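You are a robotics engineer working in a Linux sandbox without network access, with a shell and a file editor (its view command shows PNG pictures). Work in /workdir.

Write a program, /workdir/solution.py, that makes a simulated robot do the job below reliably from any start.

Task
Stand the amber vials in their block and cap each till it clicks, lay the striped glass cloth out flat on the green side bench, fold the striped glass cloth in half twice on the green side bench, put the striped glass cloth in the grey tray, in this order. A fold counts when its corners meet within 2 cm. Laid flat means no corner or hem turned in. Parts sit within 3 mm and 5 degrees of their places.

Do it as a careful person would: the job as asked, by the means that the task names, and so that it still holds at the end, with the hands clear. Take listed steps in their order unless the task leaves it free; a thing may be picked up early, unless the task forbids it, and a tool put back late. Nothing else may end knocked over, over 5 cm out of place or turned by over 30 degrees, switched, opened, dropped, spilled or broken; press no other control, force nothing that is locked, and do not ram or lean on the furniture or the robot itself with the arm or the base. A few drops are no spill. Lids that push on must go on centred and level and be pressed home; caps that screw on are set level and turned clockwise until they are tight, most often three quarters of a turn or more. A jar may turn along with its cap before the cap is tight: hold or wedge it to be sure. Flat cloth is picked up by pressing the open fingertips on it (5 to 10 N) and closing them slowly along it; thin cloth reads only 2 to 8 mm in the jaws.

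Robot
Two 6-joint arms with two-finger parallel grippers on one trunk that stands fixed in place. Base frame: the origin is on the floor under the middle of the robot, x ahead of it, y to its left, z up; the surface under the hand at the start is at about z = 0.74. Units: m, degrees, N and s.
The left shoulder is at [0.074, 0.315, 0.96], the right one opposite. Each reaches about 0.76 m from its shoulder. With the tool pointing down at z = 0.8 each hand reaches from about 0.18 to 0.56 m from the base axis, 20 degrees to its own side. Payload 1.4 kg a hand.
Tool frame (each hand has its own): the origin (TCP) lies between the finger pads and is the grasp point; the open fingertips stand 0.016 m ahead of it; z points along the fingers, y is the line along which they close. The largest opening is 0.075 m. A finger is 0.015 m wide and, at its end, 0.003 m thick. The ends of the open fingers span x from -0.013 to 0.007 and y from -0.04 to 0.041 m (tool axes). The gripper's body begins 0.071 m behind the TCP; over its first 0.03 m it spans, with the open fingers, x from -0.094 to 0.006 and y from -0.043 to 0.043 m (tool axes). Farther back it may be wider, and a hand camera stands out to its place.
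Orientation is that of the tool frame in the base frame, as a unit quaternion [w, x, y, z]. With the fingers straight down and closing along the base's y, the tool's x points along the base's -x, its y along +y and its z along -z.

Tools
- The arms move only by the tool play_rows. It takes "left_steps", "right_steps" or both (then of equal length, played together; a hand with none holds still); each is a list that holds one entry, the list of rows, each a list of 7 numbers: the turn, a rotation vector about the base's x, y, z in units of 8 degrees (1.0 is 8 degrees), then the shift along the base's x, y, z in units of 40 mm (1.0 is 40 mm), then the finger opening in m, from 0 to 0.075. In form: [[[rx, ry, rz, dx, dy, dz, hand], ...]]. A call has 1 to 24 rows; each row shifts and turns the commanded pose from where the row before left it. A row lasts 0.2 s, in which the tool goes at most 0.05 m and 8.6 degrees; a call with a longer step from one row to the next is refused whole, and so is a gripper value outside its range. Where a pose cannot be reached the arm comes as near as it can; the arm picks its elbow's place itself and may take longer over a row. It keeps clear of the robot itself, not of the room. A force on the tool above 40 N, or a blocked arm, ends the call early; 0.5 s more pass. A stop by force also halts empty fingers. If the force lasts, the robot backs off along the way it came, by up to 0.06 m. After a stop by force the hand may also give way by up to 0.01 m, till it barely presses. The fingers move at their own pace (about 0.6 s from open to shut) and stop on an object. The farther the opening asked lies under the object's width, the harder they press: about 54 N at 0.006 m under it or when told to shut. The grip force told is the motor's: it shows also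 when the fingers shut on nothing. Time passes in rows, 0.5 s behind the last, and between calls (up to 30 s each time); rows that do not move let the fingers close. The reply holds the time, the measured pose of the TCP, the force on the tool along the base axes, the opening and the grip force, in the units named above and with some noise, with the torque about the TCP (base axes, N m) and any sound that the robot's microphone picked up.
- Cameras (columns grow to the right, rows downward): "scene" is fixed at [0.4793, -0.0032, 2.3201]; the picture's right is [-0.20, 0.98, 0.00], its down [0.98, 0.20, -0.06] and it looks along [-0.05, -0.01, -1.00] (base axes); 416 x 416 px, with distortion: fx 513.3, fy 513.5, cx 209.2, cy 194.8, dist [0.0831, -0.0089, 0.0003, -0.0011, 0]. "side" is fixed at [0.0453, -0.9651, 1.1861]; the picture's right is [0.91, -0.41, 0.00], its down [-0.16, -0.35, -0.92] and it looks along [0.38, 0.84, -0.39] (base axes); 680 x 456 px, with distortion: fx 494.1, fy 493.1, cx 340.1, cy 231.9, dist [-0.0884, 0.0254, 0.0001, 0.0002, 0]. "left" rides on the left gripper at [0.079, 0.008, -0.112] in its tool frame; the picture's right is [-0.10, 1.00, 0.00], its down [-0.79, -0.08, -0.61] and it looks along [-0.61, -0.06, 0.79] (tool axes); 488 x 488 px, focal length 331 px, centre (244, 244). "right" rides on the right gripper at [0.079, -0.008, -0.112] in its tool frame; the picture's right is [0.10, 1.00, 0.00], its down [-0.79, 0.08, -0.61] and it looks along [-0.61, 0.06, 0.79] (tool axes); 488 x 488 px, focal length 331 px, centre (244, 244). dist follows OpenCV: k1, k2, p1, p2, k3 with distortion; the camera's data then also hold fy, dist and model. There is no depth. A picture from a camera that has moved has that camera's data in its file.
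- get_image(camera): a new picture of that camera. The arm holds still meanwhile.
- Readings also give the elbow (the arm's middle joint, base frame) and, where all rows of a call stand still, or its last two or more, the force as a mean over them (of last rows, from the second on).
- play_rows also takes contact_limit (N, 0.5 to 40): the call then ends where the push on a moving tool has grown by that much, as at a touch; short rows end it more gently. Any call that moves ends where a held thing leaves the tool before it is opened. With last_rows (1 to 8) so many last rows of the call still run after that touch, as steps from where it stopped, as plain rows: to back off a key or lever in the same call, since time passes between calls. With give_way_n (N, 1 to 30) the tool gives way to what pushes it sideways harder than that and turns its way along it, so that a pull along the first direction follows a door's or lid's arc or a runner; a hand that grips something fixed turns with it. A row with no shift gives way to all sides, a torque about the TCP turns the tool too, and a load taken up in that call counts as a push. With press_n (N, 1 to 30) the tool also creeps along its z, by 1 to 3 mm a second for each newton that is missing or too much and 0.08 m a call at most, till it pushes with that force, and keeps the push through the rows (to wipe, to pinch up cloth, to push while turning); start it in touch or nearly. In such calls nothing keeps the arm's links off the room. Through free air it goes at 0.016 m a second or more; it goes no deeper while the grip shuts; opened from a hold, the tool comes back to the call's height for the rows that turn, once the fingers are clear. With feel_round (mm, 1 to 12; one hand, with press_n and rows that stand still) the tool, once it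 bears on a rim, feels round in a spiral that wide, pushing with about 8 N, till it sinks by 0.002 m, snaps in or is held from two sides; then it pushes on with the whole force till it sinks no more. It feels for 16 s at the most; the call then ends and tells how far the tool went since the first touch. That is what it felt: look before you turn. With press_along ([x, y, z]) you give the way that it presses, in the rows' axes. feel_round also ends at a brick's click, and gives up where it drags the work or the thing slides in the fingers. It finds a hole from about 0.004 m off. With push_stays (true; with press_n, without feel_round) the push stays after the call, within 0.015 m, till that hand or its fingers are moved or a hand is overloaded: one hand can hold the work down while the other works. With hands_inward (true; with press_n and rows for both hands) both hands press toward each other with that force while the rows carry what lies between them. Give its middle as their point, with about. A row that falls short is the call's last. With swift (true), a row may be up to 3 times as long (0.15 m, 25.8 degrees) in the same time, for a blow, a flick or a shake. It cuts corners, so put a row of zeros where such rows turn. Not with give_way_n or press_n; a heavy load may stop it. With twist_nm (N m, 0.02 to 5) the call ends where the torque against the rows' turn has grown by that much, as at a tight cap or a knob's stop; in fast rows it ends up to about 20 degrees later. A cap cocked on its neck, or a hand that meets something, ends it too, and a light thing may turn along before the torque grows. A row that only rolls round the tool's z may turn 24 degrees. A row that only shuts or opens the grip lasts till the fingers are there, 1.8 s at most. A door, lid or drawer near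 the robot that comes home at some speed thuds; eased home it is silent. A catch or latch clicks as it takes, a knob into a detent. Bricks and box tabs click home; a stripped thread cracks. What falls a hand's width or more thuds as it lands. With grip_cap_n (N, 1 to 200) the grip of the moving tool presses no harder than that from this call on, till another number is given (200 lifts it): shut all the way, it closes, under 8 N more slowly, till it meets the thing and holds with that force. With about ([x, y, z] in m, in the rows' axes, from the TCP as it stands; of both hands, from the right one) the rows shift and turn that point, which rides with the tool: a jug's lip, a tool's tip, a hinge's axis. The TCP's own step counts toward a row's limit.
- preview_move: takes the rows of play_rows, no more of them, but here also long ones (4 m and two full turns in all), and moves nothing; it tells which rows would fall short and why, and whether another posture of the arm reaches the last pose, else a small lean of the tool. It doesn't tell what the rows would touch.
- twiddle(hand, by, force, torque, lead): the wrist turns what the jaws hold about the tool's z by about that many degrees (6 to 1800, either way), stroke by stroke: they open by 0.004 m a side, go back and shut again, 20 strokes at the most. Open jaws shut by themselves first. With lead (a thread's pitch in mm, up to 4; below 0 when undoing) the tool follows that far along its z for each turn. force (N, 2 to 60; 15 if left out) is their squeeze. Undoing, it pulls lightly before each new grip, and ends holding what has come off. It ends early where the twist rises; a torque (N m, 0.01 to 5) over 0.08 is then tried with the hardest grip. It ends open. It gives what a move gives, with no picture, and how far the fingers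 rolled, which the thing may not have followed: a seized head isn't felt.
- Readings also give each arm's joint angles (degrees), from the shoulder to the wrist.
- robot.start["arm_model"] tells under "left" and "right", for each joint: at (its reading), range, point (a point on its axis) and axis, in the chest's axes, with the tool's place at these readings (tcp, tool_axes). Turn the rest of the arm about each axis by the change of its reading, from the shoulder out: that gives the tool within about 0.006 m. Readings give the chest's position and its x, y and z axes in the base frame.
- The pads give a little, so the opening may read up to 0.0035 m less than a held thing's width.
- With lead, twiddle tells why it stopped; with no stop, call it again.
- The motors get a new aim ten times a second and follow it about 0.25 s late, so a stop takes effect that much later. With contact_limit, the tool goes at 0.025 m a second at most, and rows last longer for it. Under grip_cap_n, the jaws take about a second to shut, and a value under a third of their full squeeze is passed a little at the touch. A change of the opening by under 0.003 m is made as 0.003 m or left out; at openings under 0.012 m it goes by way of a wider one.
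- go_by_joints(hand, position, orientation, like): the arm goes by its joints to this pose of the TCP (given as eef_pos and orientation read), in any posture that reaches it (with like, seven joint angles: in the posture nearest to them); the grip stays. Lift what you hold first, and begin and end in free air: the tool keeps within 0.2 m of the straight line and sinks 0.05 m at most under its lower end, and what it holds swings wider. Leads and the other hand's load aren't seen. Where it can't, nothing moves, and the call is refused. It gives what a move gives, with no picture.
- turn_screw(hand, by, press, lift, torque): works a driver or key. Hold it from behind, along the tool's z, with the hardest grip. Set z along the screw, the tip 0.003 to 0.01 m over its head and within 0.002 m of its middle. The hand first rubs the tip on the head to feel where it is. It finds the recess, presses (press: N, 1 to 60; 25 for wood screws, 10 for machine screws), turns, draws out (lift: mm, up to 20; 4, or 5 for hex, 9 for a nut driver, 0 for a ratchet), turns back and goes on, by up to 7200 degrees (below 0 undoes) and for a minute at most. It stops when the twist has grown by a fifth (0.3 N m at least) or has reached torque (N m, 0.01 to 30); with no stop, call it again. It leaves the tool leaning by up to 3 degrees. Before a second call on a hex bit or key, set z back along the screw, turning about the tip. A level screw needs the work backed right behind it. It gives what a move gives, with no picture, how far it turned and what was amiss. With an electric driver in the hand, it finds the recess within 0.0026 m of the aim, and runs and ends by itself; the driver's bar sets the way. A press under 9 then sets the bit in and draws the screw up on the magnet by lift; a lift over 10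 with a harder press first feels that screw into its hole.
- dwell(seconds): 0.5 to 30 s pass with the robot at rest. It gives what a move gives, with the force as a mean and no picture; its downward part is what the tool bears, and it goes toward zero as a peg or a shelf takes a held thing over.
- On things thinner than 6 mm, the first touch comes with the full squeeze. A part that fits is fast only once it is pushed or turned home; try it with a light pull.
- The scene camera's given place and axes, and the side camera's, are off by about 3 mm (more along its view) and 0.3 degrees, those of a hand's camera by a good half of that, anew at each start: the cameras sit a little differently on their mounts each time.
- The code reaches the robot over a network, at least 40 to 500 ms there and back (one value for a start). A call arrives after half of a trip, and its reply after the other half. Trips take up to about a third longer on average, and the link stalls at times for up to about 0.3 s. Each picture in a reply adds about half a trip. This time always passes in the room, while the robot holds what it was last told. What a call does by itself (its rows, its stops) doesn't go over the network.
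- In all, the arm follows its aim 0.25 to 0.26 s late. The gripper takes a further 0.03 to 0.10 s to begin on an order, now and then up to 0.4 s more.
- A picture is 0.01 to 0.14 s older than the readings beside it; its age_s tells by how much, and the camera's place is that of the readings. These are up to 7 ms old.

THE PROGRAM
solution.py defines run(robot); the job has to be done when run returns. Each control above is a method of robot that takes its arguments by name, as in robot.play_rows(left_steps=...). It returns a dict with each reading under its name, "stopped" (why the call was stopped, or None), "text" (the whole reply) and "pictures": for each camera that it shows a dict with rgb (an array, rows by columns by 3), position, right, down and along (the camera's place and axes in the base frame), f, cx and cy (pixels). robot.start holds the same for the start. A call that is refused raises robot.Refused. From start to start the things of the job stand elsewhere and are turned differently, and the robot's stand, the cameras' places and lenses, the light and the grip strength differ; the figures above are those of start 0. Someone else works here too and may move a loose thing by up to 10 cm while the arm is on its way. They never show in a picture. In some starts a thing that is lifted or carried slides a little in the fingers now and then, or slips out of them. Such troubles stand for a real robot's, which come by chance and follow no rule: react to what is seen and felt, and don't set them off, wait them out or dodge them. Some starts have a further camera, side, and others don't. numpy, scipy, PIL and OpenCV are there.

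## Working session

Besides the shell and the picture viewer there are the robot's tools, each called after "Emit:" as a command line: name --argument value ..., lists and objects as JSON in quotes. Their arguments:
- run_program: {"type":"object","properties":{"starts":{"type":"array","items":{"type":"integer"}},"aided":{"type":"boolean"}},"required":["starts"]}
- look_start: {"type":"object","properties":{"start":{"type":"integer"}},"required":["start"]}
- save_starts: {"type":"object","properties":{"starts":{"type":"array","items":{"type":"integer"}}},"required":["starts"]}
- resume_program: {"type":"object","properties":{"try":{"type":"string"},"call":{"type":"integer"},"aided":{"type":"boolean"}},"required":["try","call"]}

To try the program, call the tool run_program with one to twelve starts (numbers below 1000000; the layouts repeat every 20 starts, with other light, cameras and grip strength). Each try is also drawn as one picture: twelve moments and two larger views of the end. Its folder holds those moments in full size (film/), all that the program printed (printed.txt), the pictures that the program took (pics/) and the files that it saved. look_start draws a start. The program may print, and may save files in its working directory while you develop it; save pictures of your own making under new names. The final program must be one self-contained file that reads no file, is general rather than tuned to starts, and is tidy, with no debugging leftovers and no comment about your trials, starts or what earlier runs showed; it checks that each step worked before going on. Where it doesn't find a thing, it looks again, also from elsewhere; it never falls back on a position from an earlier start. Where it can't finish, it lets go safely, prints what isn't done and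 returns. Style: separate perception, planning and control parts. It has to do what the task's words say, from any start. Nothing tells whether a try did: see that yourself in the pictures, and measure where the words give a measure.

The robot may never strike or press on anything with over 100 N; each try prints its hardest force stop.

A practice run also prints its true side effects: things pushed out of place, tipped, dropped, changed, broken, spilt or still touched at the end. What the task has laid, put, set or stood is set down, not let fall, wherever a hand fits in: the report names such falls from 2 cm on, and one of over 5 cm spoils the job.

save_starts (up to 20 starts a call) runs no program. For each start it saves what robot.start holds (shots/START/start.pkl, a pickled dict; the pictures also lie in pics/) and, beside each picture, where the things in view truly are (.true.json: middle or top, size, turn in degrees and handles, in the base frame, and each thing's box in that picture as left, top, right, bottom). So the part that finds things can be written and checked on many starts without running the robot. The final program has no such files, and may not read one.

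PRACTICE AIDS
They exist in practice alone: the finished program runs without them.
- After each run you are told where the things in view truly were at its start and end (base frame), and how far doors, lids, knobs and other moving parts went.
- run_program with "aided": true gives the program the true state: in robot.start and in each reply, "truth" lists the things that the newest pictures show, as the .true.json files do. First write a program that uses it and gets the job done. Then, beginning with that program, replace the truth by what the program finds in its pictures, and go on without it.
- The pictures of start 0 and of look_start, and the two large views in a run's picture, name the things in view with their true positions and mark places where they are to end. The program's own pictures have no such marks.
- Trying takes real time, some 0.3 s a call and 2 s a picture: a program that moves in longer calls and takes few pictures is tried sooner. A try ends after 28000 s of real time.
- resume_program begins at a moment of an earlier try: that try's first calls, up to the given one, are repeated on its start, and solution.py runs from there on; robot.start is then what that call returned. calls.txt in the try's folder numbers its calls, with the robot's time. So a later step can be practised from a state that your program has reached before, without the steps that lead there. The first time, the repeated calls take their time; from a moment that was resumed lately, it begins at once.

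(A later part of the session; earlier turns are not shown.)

```bash
cd /workdir && cat src/b_ucloth.py src/c_uplan.py
```

```text
# =====================================================================================================
# Perception: the cloth
# =====================================================================================================

CLOTH_LENGTH, CLOTH_WIDTH, STRIPE_WIDTH, STRIPE_PITCH = 0.474, 0.336, 0.009, 0.056
VIAL_TOP = BLOCK_TOP + 0.04


def heap_posts(views, survey):
    """The crumpled cloth as posts: the largest patch where no picture shows the bare bench or a landmark."""
    near, y = survey.bench.pose[0], survey.block.pose[1]
    plan = Plan((near + 0.01, y - 0.7), (near + BENCH_DEPTH - 0.01, y + 0.1), 0.008)
    levels = np.array([greenness(view, plan.pixels(view, BENCH_Z + 0.004)) for view in views])
    mask = np.any(levels < 0.4, axis=0) & ~np.any(levels > 0.6, axis=0)
    mask &= ~survey.block.covers(plan.xy, BLOCK_SIZE, 0.015) & ~survey.tray.covers(plan.xy, TRAY_SIZE, 0.02)
    depth = ndimage.distance_transform_edt(largest(ndimage.binary_opening(mask, iterations=2))) * plan.cell
    return [(*plan.xy[i, j], 0.004, BENCH_Z + min(1.2 * depth[i, j], 0.07)) for i, j in np.argwhere(depth > 0)
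            if depth[i, j] < 0.02 or i % 2 == j % 2 == 0]


def shows_cloth(view, in_tray):
    """Per pixel, 1 on the cloth and 0 on the green bench and on dark things; the tray differs by its cool colour."""
    levels = [1 - view.green / view.bench_green, view.light - view.bench_light + 1.7]
    return np.clip(np.min(levels + [(view.red + view.amber + 0.05) / 0.1] * in_tray, axis=0), 0, 1)


def prism(points, top):
    return np.array([at_height(point, z) for point in points for z in (BENCH_Z, top)])


def hide_vials(view, block):
    for centre in block.placed(hole_centres()):
        view.hide(prism(circle(CAP.radius, 8)[0] + centre, VIAL_TOP), 2)


def without_landmarks(view, survey, hide_tray=True):
    """The picture with the block, the vials and the tray marked as telling nothing."""
    view = copy.copy(view)
    view.clear = view.clear.copy()
    hide_vials(view, survey.block)
    view.hide(prism(survey.block.placed(rectangle(BLOCK_SIZE, 0, 1.0, 0)[0]), BLOCK_TOP), 2)
    if hide_tray:
        view.hide(prism(survey.tray.placed(rectangle(TRAY_SIZE, 0, 1.0, 0.008)[0]), TRAY_TOP), 2)
    return view


def edge_offset(view, point, inward):
    """How far inward of this point an edge of the cloth lies that runs across that way, or 0 if it does not show."""
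    steps = np.arange(-0.035, 0.035, 0.0005)
    pixels = view.project(point + 0.004 * UP + steps[:, None] * inward + np.arange(-0.07, 0.07, 0.004)[:, None, None] * np.cross(inward, UP))
    cloth, clear = sample(shows_cloth(view, False), pixels) > 0.5, sample(view.clear, pixels) > 0.99
    edges = [steps[k] for k, line in zip(cloth.argmax(axis=1), clear) if k >= 6 and line[k - 6:k + 6].all()]
    note("  edges", np.round(np.array(edges) * 1e3).astype(int).tolist())
    return np.median(edges) if len(edges) > 5 else 0.0


class ClothMap:
    """The cloth seen from above, pieced together from pictures."""

    def __init__(self, views, survey, in_tray=False):
        self.survey, self.in_tray, near = survey, in_tray, survey.bench.pose[0]
        plan = self.plan = Plan((near + 0.002, max(survey.ends[0], -0.8)), (near + BENCH_DEPTH - 0.01, min(survey.ends[1], 0.8)), 0.002)
        z, weights, layers = BENCH_Z + (0.008 if in_tray else 0.002), [], []
        for view in (without_landmarks(view, survey, not in_tray) for view in views):
            inside = cv2.distanceTransform(np.pad(view.clear, 1).astype(np.uint8), cv2.DIST_L2, 3)[1:-1, 1:-1]
            images = np.dstack([inside, shows_cloth(view, in_tray), view.red]).astype(np.float32)
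            seen = cv2.remap(images, plan.pixels(view, z).astype(np.float32), None, cv2.INTER_LINEAR)
            height, spread = view.position[2] - z, np.sum((plan.xy - view.position[:2]) ** 2, axis=-1)
            weights.append(np.clip(seen[..., 0] / 15 - 0.07, 0, 1) ** 2 * height ** 6 / (height ** 2 + spread) ** 5)
            layers.append(np.moveaxis(seen[..., 1:], -1, 0))
        weights, layers = np.array(weights), np.array(layers)
        self.known = weights.max(axis=0) > 0
        self.cover, self.red = np.sum(weights[:, None] * layers, axis=0) / np.maximum(weights.sum(axis=0), 1e-12)
        solid = ndimage.binary_dilation(ndimage.binary_erosion(self.cover > 0.5, iterations=3), iterations=10)
        labels, count = ndimage.label(ndimage.binary_opening(solid & (self.cover > 0.5)))
        striped = np.bincount(labels[self.red > 0.25], minlength=count + 2)[1:]
        self.mask = ndimage.binary_fill_holes(labels == striped.argmax() + 1) & (striped.max() > 60)
        self.cells = np.pad(plan.xy[self.mask], ((0, 0), (0, 1)), constant_values=BENCH_Z)
        self.area = len(self.cells) * plan.cell ** 2 / (CLOTH_LENGTH * CLOTH_WIDTH)
        rims = cv2.findContours(self.mask.astype(np.uint8), cv2.RETR_EXTERNAL, cv2.CHAIN_APPROX_NONE)[0]
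        self.outline = np.array([plan.point(index[::-1]) for rim in rims for index in rim[:, 0]]).reshape(-1, 3)

    def at(self, layer, points):
        return ndimage.map_coordinates(layer.astype(np.float32), self.plan.index(points).T, order=1)

    def found(self):
        return self.area > 0.03

    def unseen_rim(self):
        """The points of the outline beyond which the pictures show nothing."""
        rim, survey = self.outline, self.survey
        beside = survey.tray.covers(rim, TRAY_SIZE, 0.02) & (not self.in_tray) | survey.block.covers(rim, BLOCK_SIZE, 0.025)
        return rim[(self.at(ndimage.binary_dilation(~self.known, iterations=2), rim) > 0.5) & ~beside]

    def inward(self, point, radius=0.05):
        """The direction from a point of the outline into the cloth."""
        return unit(self.cells[np.linalg.norm(self.cells - point, axis=1) < radius].mean(axis=0) - point)

    @cached_property
    def tips(self):
        """The places where the outline turns sharply outward or touches its hull."""
        rim = self.outline
        back, on = (unit_rows(np.roll(rim, shift, axis=0) - rim) for shift in (11, -11))
        hollow = self.at(self.mask, rim + 0.008 * unit_rows(back + on)) < 0.5
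        sharpness = np.sum(back * on, axis=1) - 2 * hollow + np.linspace(0, 1e-6, len(rim))
        numbers = list(np.nonzero((sharpness > -0.7) & (sharpness == ndimage.maximum_filter1d(sharpness, 25, mode="wrap")))[0])
        for point in cv2.approxPolyDP(cv2.convexHull(rim[:, :2].astype(np.float32)), 0.008, True)[:, 0]:
            distances = np.linalg.norm(rim[:, :2] - point, axis=1)
            numbers += [distances.argmin()] * bool(distances[numbers].min(initial=1.0) > 0.03)
        return [Tip(self, number) for number in numbers]

    @cached_property
    def stripes(self):
        """The points that lie on stripes, and the stripes' bearings there."""
        slope = np.gradient(ndimage.gaussian_filter(np.clip(self.red, 0, 0.6), 1.0))
        doubled = ndimage.gaussian_filter((slope[0] + 1j * slope[1]) ** 2, 2.5)
        on = self.mask & (self.red > 0.25)
        return self.cells[on[self.mask]], np.degrees(np.angle(-doubled[on])) / 2

    def shows_hem(self, start, end, inward):
        """How much of the strip along this line has only stripes that run along it, as beside a long edge on top."""
        (points, bearings), length = self.stripes, norm(end - start)
        share, depth = (points - start) @ (end - start) / length ** 2, (points - start) @ inward
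        parallel, strip = np.abs(wrap(2 * (bearings - bearing(end - start)))) < 50, (depth > -0.015) & (depth < 0.08)
        one_stripe = STRIPE_WIDTH * 0.14 * length / self.plan.cell ** 2
        good, bad = (np.histogram(share[strip & which], 6, (0.08, 0.92))[0] / one_stripe for which in (parallel, ~parallel))
        return np.mean((good > 0.45) & (bad < np.maximum(0.35, 0.6 * good))) - 0.5 * bad.mean()

    def upper_hem_holder(self):
        """For a cloth laid doubled along a diagonal from left to right: the hand to which the upper long hem runs."""
        return "right" if self.found() and np.sin(np.radians(2 * self.stripes[1])).sum() > 0 else "left"

    def end_of_upper_hem(self, start):
        """The open corner of the upper layer whose long hem comes from this point, or None."""
        corners = [tip for tip in (self.tips if self.found() else []) if tip.is_corner() and norm(start - tip.point) > 0.33
                   and tip.long @ unit(start - tip.point) > 0.9 and np.cos(np.radians(2 * (self.stripes[1] - bearing(tip.long)))).sum() > 0]
        return max(corners, key=lambda tip: tip.match, default=None)

    def span(self, point, way, reach=0.35):
        """How far back and how far on the line through a point of the cloth stays on it."""
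        steps = np.arange(-reach, reach, 0.0005)
        cover = np.where(ndimage.binary_erosion(self.mask, iterations=2), 1, self.cover)
        return steps[np.nonzero(largest(self.at(cover, point + steps[:, None] * way) > 0.5) | (np.abs(steps) < 0.0004))[0][[0, -1]]]


class Tip:
    """A place where the outline sticks out, and how well it matches a corner of the cloth that lies open."""

    def __init__(self, seen, number):
        rim = np.roll(seen.outline, -number, axis=0)
        self.point, self.inward, self.match = rim[0], seen.inward(rim[0]), 0.0
        self.long = self.short = self.red_hem = None
        legs = [part[:np.argmax(far > 0.055)][4:] for part in (rim, rim[::-1]) for far in [np.linalg.norm(part - rim[0], axis=1)]]
        if min(map(len, legs)) < 8:
            return
        middles = [leg.mean(axis=0) for leg in legs]
        ways = [unit(np.linalg.svd(leg - middle)[2][0]) for leg, middle in zip(legs, middles)]
        ways = [way * np.sign(way @ (middle - rim[0])) for way, middle in zip(ways, middles)]
        skew = abs(np.degrees(np.arcsin(np.clip(ways[0] @ ways[1], -1, 1))))
        if skew > 35 or unit(ways[0] + ways[1]) @ self.inward < 0.5:
            return
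        vertex = middles[0] + ways[0] * np.linalg.lstsq(np.column_stack([ways[0], -ways[1]]), middles[1] - middles[0], rcond=None)[0][0]
        crooked = max(np.std(np.cross(leg, way)[:, 2]) for leg, way in zip(legs, ways))
        u, v = (grid.reshape(-1, 1) for grid in np.meshgrid(np.arange(0.006, 0.056, 0.004), np.arange(0.002, 0.072, 0.002)))
        fits = []
        for long, red_hem, shift in np.ndindex(2, 2, 3):
            first = (STRIPE_PITCH - STRIPE_WIDTH / 2, STRIPE_WIDTH / 2)[red_hem] + 0.003 * (shift - 1)
            stripes = np.exp(-(((v[:, 0] - first + STRIPE_PITCH / 2) % STRIPE_PITCH - STRIPE_PITCH / 2) / 0.005) ** 2) * (red_hem | (v[:, 0] > 0.02))
            red = np.clip(seen.at(seen.red, vertex + u * ways[long] + v * ways[1 - long]), 0.1, 0.5)
            fits.append((np.corrcoef(stripes, red + 1e-9 * u[:, 0])[0, 1], long, red_hem))
        likeness, long, red_hem = max(fits)
        self.long, self.short, self.red_hem = ways[long], ways[1 - long], bool(red_hem)
        self.match = likeness - max(skew - 10, 0) / 100 - 100 * max(crooked - 0.0012, 0) - 25 * max(norm(vertex - rim[0]) - 0.005, 0)
        if self.is_corner():
            self.inward = unit(self.long + self.short)

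    def is_corner(self):
        return self.match > 0.55


class Quad:
    """The cloth's outline as four corners: near left, near right, far right and far left."""

    def __init__(self, seen):
        self.seen, rim = seen, seen.outline
        points, bearings = seen.stripes
        turn = np.degrees(np.angle(np.exp(4j * np.radians(bearings)).sum())) / 4
        self.ahead, self.left = direction(turn), direction(turn + 90)
        self.stripes_across = np.mean(np.abs(wrap(2 * (bearings - turn))) > 90) > 0.5
        numbers = [int(np.argmax(rim @ direction(turn + angle))) for angle in (135, 225, 315, 45)]
        self.corners = rim[numbers]
        self.centre = self.corners.mean(axis=0)
        self.sides = np.linalg.norm(np.roll(self.corners, -1, axis=0) - self.corners, axis=1)
        self.size = np.ptp(rim @ self.ahead), np.ptp(rim @ self.left)
        self.matches = np.array([max((tip.match for tip in seen.tips if norm(tip.point - corner) < 0.015), default=0.0)
                                 for corner in self.corners])
        chords = self.corners[:, :2].astype(np.float32)
        offsets = np.array([-cv2.pointPolygonTest(chords, (float(x), float(y)), True) for x, y, _ in rim])
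        self.bulge, self.dent = offsets.max(), -offsets.min()

    def end(self, side, ahead=0.0):
        """The point of the left (1) or right (-1) end so far ahead of its middle, and the way inward from there."""
        near, far = self.corners[[0, 3] if side > 0 else [1, 2]]
        inward = unit(np.cross(near - far, UP)) * -side
        points = (near + far) / 2 + 0.03 * inward + (ahead + np.linspace(-0.02, 0.02, 5))[:, None] * unit(far - near)
        return points[2] + np.median([self.seen.span(point, inward)[0] for point in points]) * inward, inward

    def hem_middle(self, side):
        """As end, for the open cloth. The middle is found by the stripe that runs beside it, away from the red hem."""
        seen, (point, inward) = self.seen, self.end(side)
        to_red_hem = np.sign((seen.stripes[0].mean(axis=0) - self.centre) @ self.ahead) * self.ahead
        line = point + np.arange(-0.028, 0.02, 0.0005)[:, None] * to_red_hem
        red = np.mean([seen.at(seen.red, line + depth * inward) for depth in (0.014, 0.02, 0.026)], axis=0)
        return line[ndimage.gaussian_filter1d(red, 5).argmax()] + STRIPE_WIDTH / 2 * to_red_hem, inward

    def true_corner(self, number):
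        """Where this corner ought to lie, and the way out to it."""
        across, along, opposite = self.corners[[3 - number, number ^ 1, number ^ 2]]
        long, short = unit(across - opposite), unit(along - opposite)
        ideal, outward = across + along - opposite, unit(long + short)
        inside = ideal - 0.08 * outward
        rim = inside + self.seen.span(inside, outward)[1] * outward
        return (self.corners[number] if self.matches[number] > 0.7 else rim + np.clip((ideal - rim) @ outward, 0.008, 0.025) * outward), outward

    def is_open(self):
        """Whether most of the cloth lies open, its long side from left to right."""
        return self.seen.area > 0.88 and self.stripes_across

    def is_flat(self, least_match):
        short = np.abs(self.sides - np.tile((CLOTH_LENGTH, CLOTH_WIDTH), 2)) / np.tile((0.025, 0.02), 2)
        return self.seen.area > 0.94 and short.max() < 1 and self.matches.min() > least_match and self.bulge < 0.015 and self.dent < 0.02

    def is_folded(self, times):
        """Whether the outline is roughly that of the cloth folded in half so many times."""
        excess = np.array(self.size) - (CLOTH_WIDTH / 2, CLOTH_LENGTH / times)
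        return bool(self.stripes_across and -0.04 < excess.min() and excess.max() < 0.06 and self.seen.area > 0.4 / times)

    def mismatch(self, times):
        """How far the outline is from that of a fold whose corners meet; up to 1 they do."""
< truncated lines 242-293 >
...wists the wrist less."""
    return model.radial(point) + wrap(2 * (heading - model.radial(point))) / 2


def leaning(model, tip, axes):
    """The pose with the fingertips here and these axes, but leaning away from the arm's base as far as it must."""
    axis = np.cross(direction(model.radial(tip)), UP)

    def axes_at(angle):
        return rot(np.radians(angle) * axis) @ axes

    angle = least_angle(model, [tip], axes_at, -40, 45 if tip[2] < BENCH_Z + 0.04 else 100)
    return None if angle is None else (tip - axes_at(angle) @ TIP, axes_at(angle))


def carry_pose(model, place):
    return leaning(model, place[:3], tool_axes(*place[3:]))


def moved(model, pose, by):
    """The pose shifted by so much, leaning if it must."""
    p, R = pose
    return leaning(model, p + R @ TIP + by, R) or (p + by, R)


def turned(model, point, heading, tilt=0.0):
    """The place at this point whose heading is as near to the given one as the wrist allows."""
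    radial = model.radial(point)
    return vec(*point, radial + np.clip(heading - radial, -MOST_TWIST, MOST_TWIST), tilt, 0)


def reachable(model, places):
    return all(carry_pose(model, place) is not None for a, b in zip(places, places[1:]) for place in np.linspace(a, b, 4))


def plan_carry(model, start, stops, counts):
    """Poses from the start pose through the places, with so many rows from each to the next; None if out of reach."""
    places = np.vstack([np.linspace(a, b, count + 1)[1:] for a, b, count in zip(stops, stops[1:], counts)])
    poses = [carry_pose(model, place) for place in np.vstack([stops[0], places])]
    if any(pose is None for pose in poses):
        return None
    first = rotvec(start[1] @ poses[0][1].T)
    fade = min(1 + np.degrees(norm(first)) / 5, len(places))
    axes = [rot(first * max(1 - row / fade, 0)) @ R for row, (_, R) in enumerate(poses)][1:]
    return [(place[:3] - R @ TIP, R) for place, R in zip(places, axes)]


def plan_pinch(model, room, point, wish, turn=0.0):
    """(cost, place) for a pinch at the point that closes about across the wished heading and is then turned by so much."""
    cloud, best = hand_cloud(model, 0.06), (np.inf, None)
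    for change, flip in ((change, flip) for change in sorted(range(-90, 91, 15), key=abs) for flip in (0, 180)):
        twist = wrap(wish + change + flip - model.radial(point))
        cost = (change / 30) ** 2 + abs(twist) / 300 + max(abs(twist) - 100, abs(twist + turn) - 100, 0) / 20
        place = bench_place(model, point, model.radial(point) + twist) if cost < best[0] else None
        if place is not None and point[0] - 0.022 * abs(direction(place[3])[1]) > room.wall - BENCH_DEPTH + 0.003:
            gap = room.clearance(point + (cloud - TIP) @ tool_axes(*place[3:]).T)
            cost += abs(place[4] - PINCH_TILT) / 25 + (place[4] < 10) + (3 * max(1 - gap / 0.01, 0)) ** 2
            best = (cost, place) if cost < best[0] else best
    return best


class Nip:
    """A grip on both layers at an edge: one fingertip pins them, and the other sweeps the edge up against it."""

    def __init__(self, model, edge, inward):
        self.wide, self.depth = OPT["nip"], OPT["nip"] - OPT["margin"]
        heading, self.sweep = bearing(inward) - 90, (self.wide / 2 + 0.005) * inward
        middle, roll = edge + (self.depth - self.wide / 2) * inward + 0.001 * UP, np.degrees(0.0025 / self.wide)
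        places = [bench_place(model, point, heading, roll=roll) for point in (middle, middle + self.sweep)]
        self.place = None if any(place is None for place in places) else vec(*middle, *max(places, key=lambda place: place[4])[3:])


class Stroke:
    """Smooths a corner: one fingertip skims outward over it and comes down near its end, the other follows."""

    RUN_UP = 0.04

    def __init__(self, model, room, end, way):
        self.way, self.place, least, self.wide = way, None, 12.0, OPT["span"]
        last, cloud = end - (self.wide / 2 + 0.0015) * way, hand_cloud(model, self.wide)
        for heading in (model.radial(last) + wrap(bearing(way) + turn - model.radial(last)) for turn in (90, -90)):
            places = [bench_place(model, point, heading, 8.0) for point in (last, last - self.RUN_UP * way)]
            if all(place is not None for place in places):
                tilt = max((place[4] for place in places), key=lambda tilt: abs(tilt - 8.0))
                gap = room.clearance(last + (cloud - TIP) @ tool_axes(heading, tilt).T)
                cost = abs(tilt - 8.0) / 10 + abs(heading - model.radial(last)) / 100 + (4 * max(1 - gap / 0.01, 0)) ** 2
                if cost < least:
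                    self.place, least = vec(*last, heading, tilt, 0), cost


class Scoop:
    """A flat grip on a crease: the hand lies on its side, and the lower fingertip goes under the crease's bulge."""

    WIDE, RUN_UP = 0.045, 0.028

    def __init__(self, model, edge, inward):
        heading, self.inward = bearing(inward) - 90, inward
        self.ROLL, self.UNDER = OPT['roll'], OPT['under']
        self.half = (self.WIDE / 2 + 0.003) * tool_axes(heading, 0, self.ROLL)[:, 1]
        self.place = bench_place(model, edge + self.UNDER * inward + self.half, heading, 0.0, self.ROLL)


def plan_slide(model, mark, handle, heading, goal):
    """(share, poses) for sliding a landmark by this point of it toward the goal: all the way if one grip reaches, else half."""
    for share in (1.0, 0.5):
        steps = np.linspace(mark.pose, mark.pose + share * (goal - mark.pose), 9)
        turn = nearest_heading(model, steps[4], heading + np.degrees(steps[4, 2])) - np.degrees(steps[4, 2])
        for tilt in sorted(range(-15, 46, 5), key=abs):
            poses = [exact_pose(vec(*mark.placed(handle, (*step, 0)), np.degrees(step[2]) + turn, tilt, 0)) for step in steps]
            if min(model.margin(p + z * UP, R) for p, R in poses for z in (0, 0.07)) > 3:
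                return share, poses
    return 0.0, None


def plan_turnover(start, end):
    """Places for carrying an end of the cloth over onto the other end, the fingers coming to point back at the crease."""
    return [start + share * (end - start) + (0, 0, height, 0, 0, -roll) for share, height, roll in OPT["path"]]


def plan_trail(model, side, heading, edge, low):
    """Places for drawing hanging cloth to the hand's own side, on a gentle slope down to this height and then a little lower."""
    end = vec(max(edge + 0.3, 0.53), 0.31 * side, BENCH_Z)
    for back in np.arange(0.22, -0.1, -0.02):
        way = end - vec(max(edge + 0.06, 0.3), -back * side, BENCH_Z)
        path = [turned(model, end - rest * unit(way) + height * UP, heading) for rest, height in
                ((norm(way), 0.585), (norm(way) - 0.04, 0.585), (0.08, low), (0, low - 0.1))]
        if reachable(model, [shifted(path[0], 0.02 * UP)] + path):
            break
    return path


def plan_stow(tray):
    """Places for drawing the folded cloth by its crease over the tray's rim and along its floor."""
    return [vec(*tray.placed((along, -0.004, BENCH_Z + height)), np.degrees(tray.pose[2]) - 90, 0, roll) for along, height, roll in
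            ((0.24, OPT["over"], 42), (0.1, OPT["over"], 42), (-0.06, 0.04, 32), (-0.11, 0.018, 25))]


def plan_lay(end, way, top, run, lean=0.0):
    """Places for laying what hangs from this height, as the fingertips go so far along the way to the end.

    The path is shallowest where the cloth touches down, so that its hem trails and does not curl under."""
    roll = lean * np.sign(np.cross(way, direction(end[3]))[2])
    return [shifted(end, height * UP - back * way) + (0, 0, 0, 0, 0, share * roll) for back, height, share in
            ((run, top, 0), (0.55 * run + 0.014, 0.64 * top + 0.01, 0), (0.03, 0.027, 0.9), (0, 0.008 + 0.0002 * lean, 1))]


def exact_pose(place):
    R = tool_axes(*place[3:])
    return place[:3] - R @ TIP, R


def arm_gap(models, places):
    """The least distance between the two arms with the fingertips at these places or close over them."""
    gaps = []
    for height in (0.0, 0.06):
        left, right = (models[h].balls(*exact_pose(shifted(places[h], height * UP))) for h in HANDS)
        gaps.append((np.linalg.norm(left[:, None, :3] - right[:, :3], axis=2) - left[:, 3:] - right[:, 3]).min())
    return min(gaps)


# =====================================================================================================
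# Planning: where to take the cloth next in order to spread it
# =====================================================================================================

class Grasp:
    """Tips of the cloth to be pinched, {hand: tip}. For a long edge, side is 1 if the cloth lies beyond it, else -1."""

    def __init__(self, merit, tips, side=0):
        self.merit, self.tips, self.side = merit, tips, side

    def turn(self, hand):
        """How far the hand must turn, after the pinch, for the cloth to hang untwisted toward the other hand."""
        tip = self.tips[hand]
        across = self.tips[other(hand)].point - tip.point if self.side else tip.inward
        return wrap(-90 * SIDE[hand] - bearing(tip.long if self.side and tip.is_corner() and tip.long @ across > 0 else across))


def tip_pairs(seen):
    return [dict(left=a, right=b) for a in seen.tips for b in seen.tips if a.point[1] - b.point[1] > 0.2]


def edge_grasps(seen):
    """The long edges that show: by two like corners, or by a corner and the tip toward which its hem runs."""
    for tips in tip_pairs(seen):
        corner, end = sorted(tips.values(), key=lambda tip: -tip.match)
        way, length = unit(end.point - corner.point), norm(end.point - corner.point)
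        if not corner.is_corner() or not 0.28 < length < 0.505:
            continue
        across = np.cross(unit(tips["left"].point - tips["right"].point), UP)
        side = np.sign((corner.short - corner.long * (corner.short @ way)) @ across)
        hem = max(seen.shows_hem(corner.point, end.point, side * across),
                  seen.shows_hem(corner.point, corner.point + 0.33 * corner.long, corner.short) - 0.2)
        askew = np.degrees(np.arccos(np.clip(corner.long @ way, -1, 1)))
        if end.is_corner() and end.red_hem == corner.red_hem and end.long @ way < 0 and askew < 60 and hem > 0.1:
            yield Grasp(0.4 + corner.match + 3 * end.match + hem / 2 - 5 * min(abs(length - CLOTH_LENGTH), 0.05), tips, side)
        elif end.match < 0.8 and askew < 25 and hem > 0.4 and length > 0.34:
            yield Grasp(corner.match + hem - 5 * abs(length - CLOTH_LENGTH) - askew / 50, tips, side)


def single_grasps(seen, models):
    """Single tips: corners first, then those that stick out far."""
    middle = seen.cells.mean(axis=0)
    return [Grasp(3 * norm(tip.point - middle) + 2 * max(tip.match, 0), {hand: tip})
            for tip in seen.tips for hand in [min(HANDS, key=lambda hand: models[hand].distance(tip.point))]]


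def unfolding_grasps(quad):
    """For a cloth that lies folded, the free corners of its top layer."""
    left, right = (min(quad.seen.tips, key=lambda tip: norm(tip.point - corner)) for corner in quad.corners[[3, 2]])
    return [Grasp(0, dict(left=left, right=right), -1)] * quad.is_folded(1) + [Grasp(0, dict(left=left))] * quad.is_folded(2)


def handy_grasps(seen, models):
    """Any places along the outline, the better the nearer they are to the middle of a hand's reach."""
    tips = [Tip(seen, number) for number in range(0, len(seen.outline), 30)]
    return [Grasp(-10 * norm(tip.point - models[hand].middle), {hand: tip}) for tip in tips for hand in HANDS]


class SpreadPlan:
    """Chooses the grasps that take the cloth from a heap to a diagonal, to a long edge, and by its edges till it lies flat."""

    def __init__(self, models):
        self.models, self.shunned = models, []
        self.widest, self.stale, self.misses, self.steps = 0.0, 0, 0, 0
        self.open_looks, self.free, self.flawed, self.wide = 0, np.zeros(4), np.zeros(4), None

    def is_done(self, quad):
        """Whether the cloth lies flat. The longer it has been worked on, the less sharply its corners need show."""
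        self.open_looks += quad.is_open()
        self.flawed = np.where(self.free, 1.5, self.flawed) * (quad.matches < CLEAN_CORNER) * quad.is_open()
        self.free = np.zeros(4)
        return quad.is_flat(np.interp(self.open_looks, (2, 7), (CLEAN_CORNER, 0.55)))

    def stuck_corner(self, quad):
        """The number of a corner that stays turned in although it has hung free, or None."""
        number = int(np.argmin(np.where(self.flawed >= 1, quad.matches, 2)))
        if self.flawed[number] < 1 or np.sort(quad.matches)[2] < 0.55:
            return None
        self.flawed[number] -= 0.5 + (self.flawed[number] < 1.2)
        return number

    def best_of(self, grasps, room):
        """(grasp, {hand: place}) for the best of the grasps that the hands can make, or None."""
        def worth(grasp):
            return grasp.merit - sum(norm(tip.point - point) < 0.025 for tip in grasp.tips.values() for point in self.shunned) / 2

        best = (-np.inf, None)
        for grasp in sorted(grasps, key=worth, reverse=True)[:8]:
            if worth(grasp) > best[0]:
                plans = {hand: plan_pinch(self.models[hand], room, tip.point + 0.62 * self.wide * tip.inward, bearing(tip.inward),
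                                          grasp.turn(hand)) for hand, tip in grasp.tips.items()}
                places, cost = {hand: plan[1] for hand, plan in plans.items()}, sum(plan[0] for plan in plans.values())
                if cost < 25 and (len(places) == 1 or arm_gap(self.models, places) > 0.012) and worth(grasp) - cost / 15 > best[0]:
                    best = (worth(grasp) - cost / 15, (grasp, places))
        return best[1]

    def choose(self, quad, room):
        """(grasp, {hand: place}) for the next step, or None. Sets how wide the fingers are to open."""
        seen, fresh = quad.seen, self.steps == self.misses
        self.widest, self.stale = max(self.widest, seen.area), 0 if seen.area > self.widest + 0.04 else self.stale + 1
        self.steps, self.wide = self.steps + 1, OPT["top"] + 0.006 * self.misses
        choice = self.best_of(unfolding_grasps(quad), room) if fresh and self.misses < 2 else None
        if choice is not None:
            return choice
        self.wide = 0.045 + 0.012 * (self.misses % 3)
        edges = [grasp for grasp in edge_grasps(seen) if self.stale < (9 if seen.area > 0.88 else 4 if grasp.merit > 2 else 3)]
        for grasps in (edges, single_grasps(seen, self.models), handy_grasps(seen, self.models)):
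            choice = choice or self.best_of(grasps, room)
        return choice

    def worked(self, grasp, trailed):
        self.widest, self.misses, self.shunned, self.free = self.widest * abs(grasp.side), 0, [], vec(-1, -1, 1, 1) * trailed > 0

    def failed(self, grasp):
        self.misses, self.shunned = self.misses + 1, self.shunned + [tip.point for tip in grasp.tips.values()]
```

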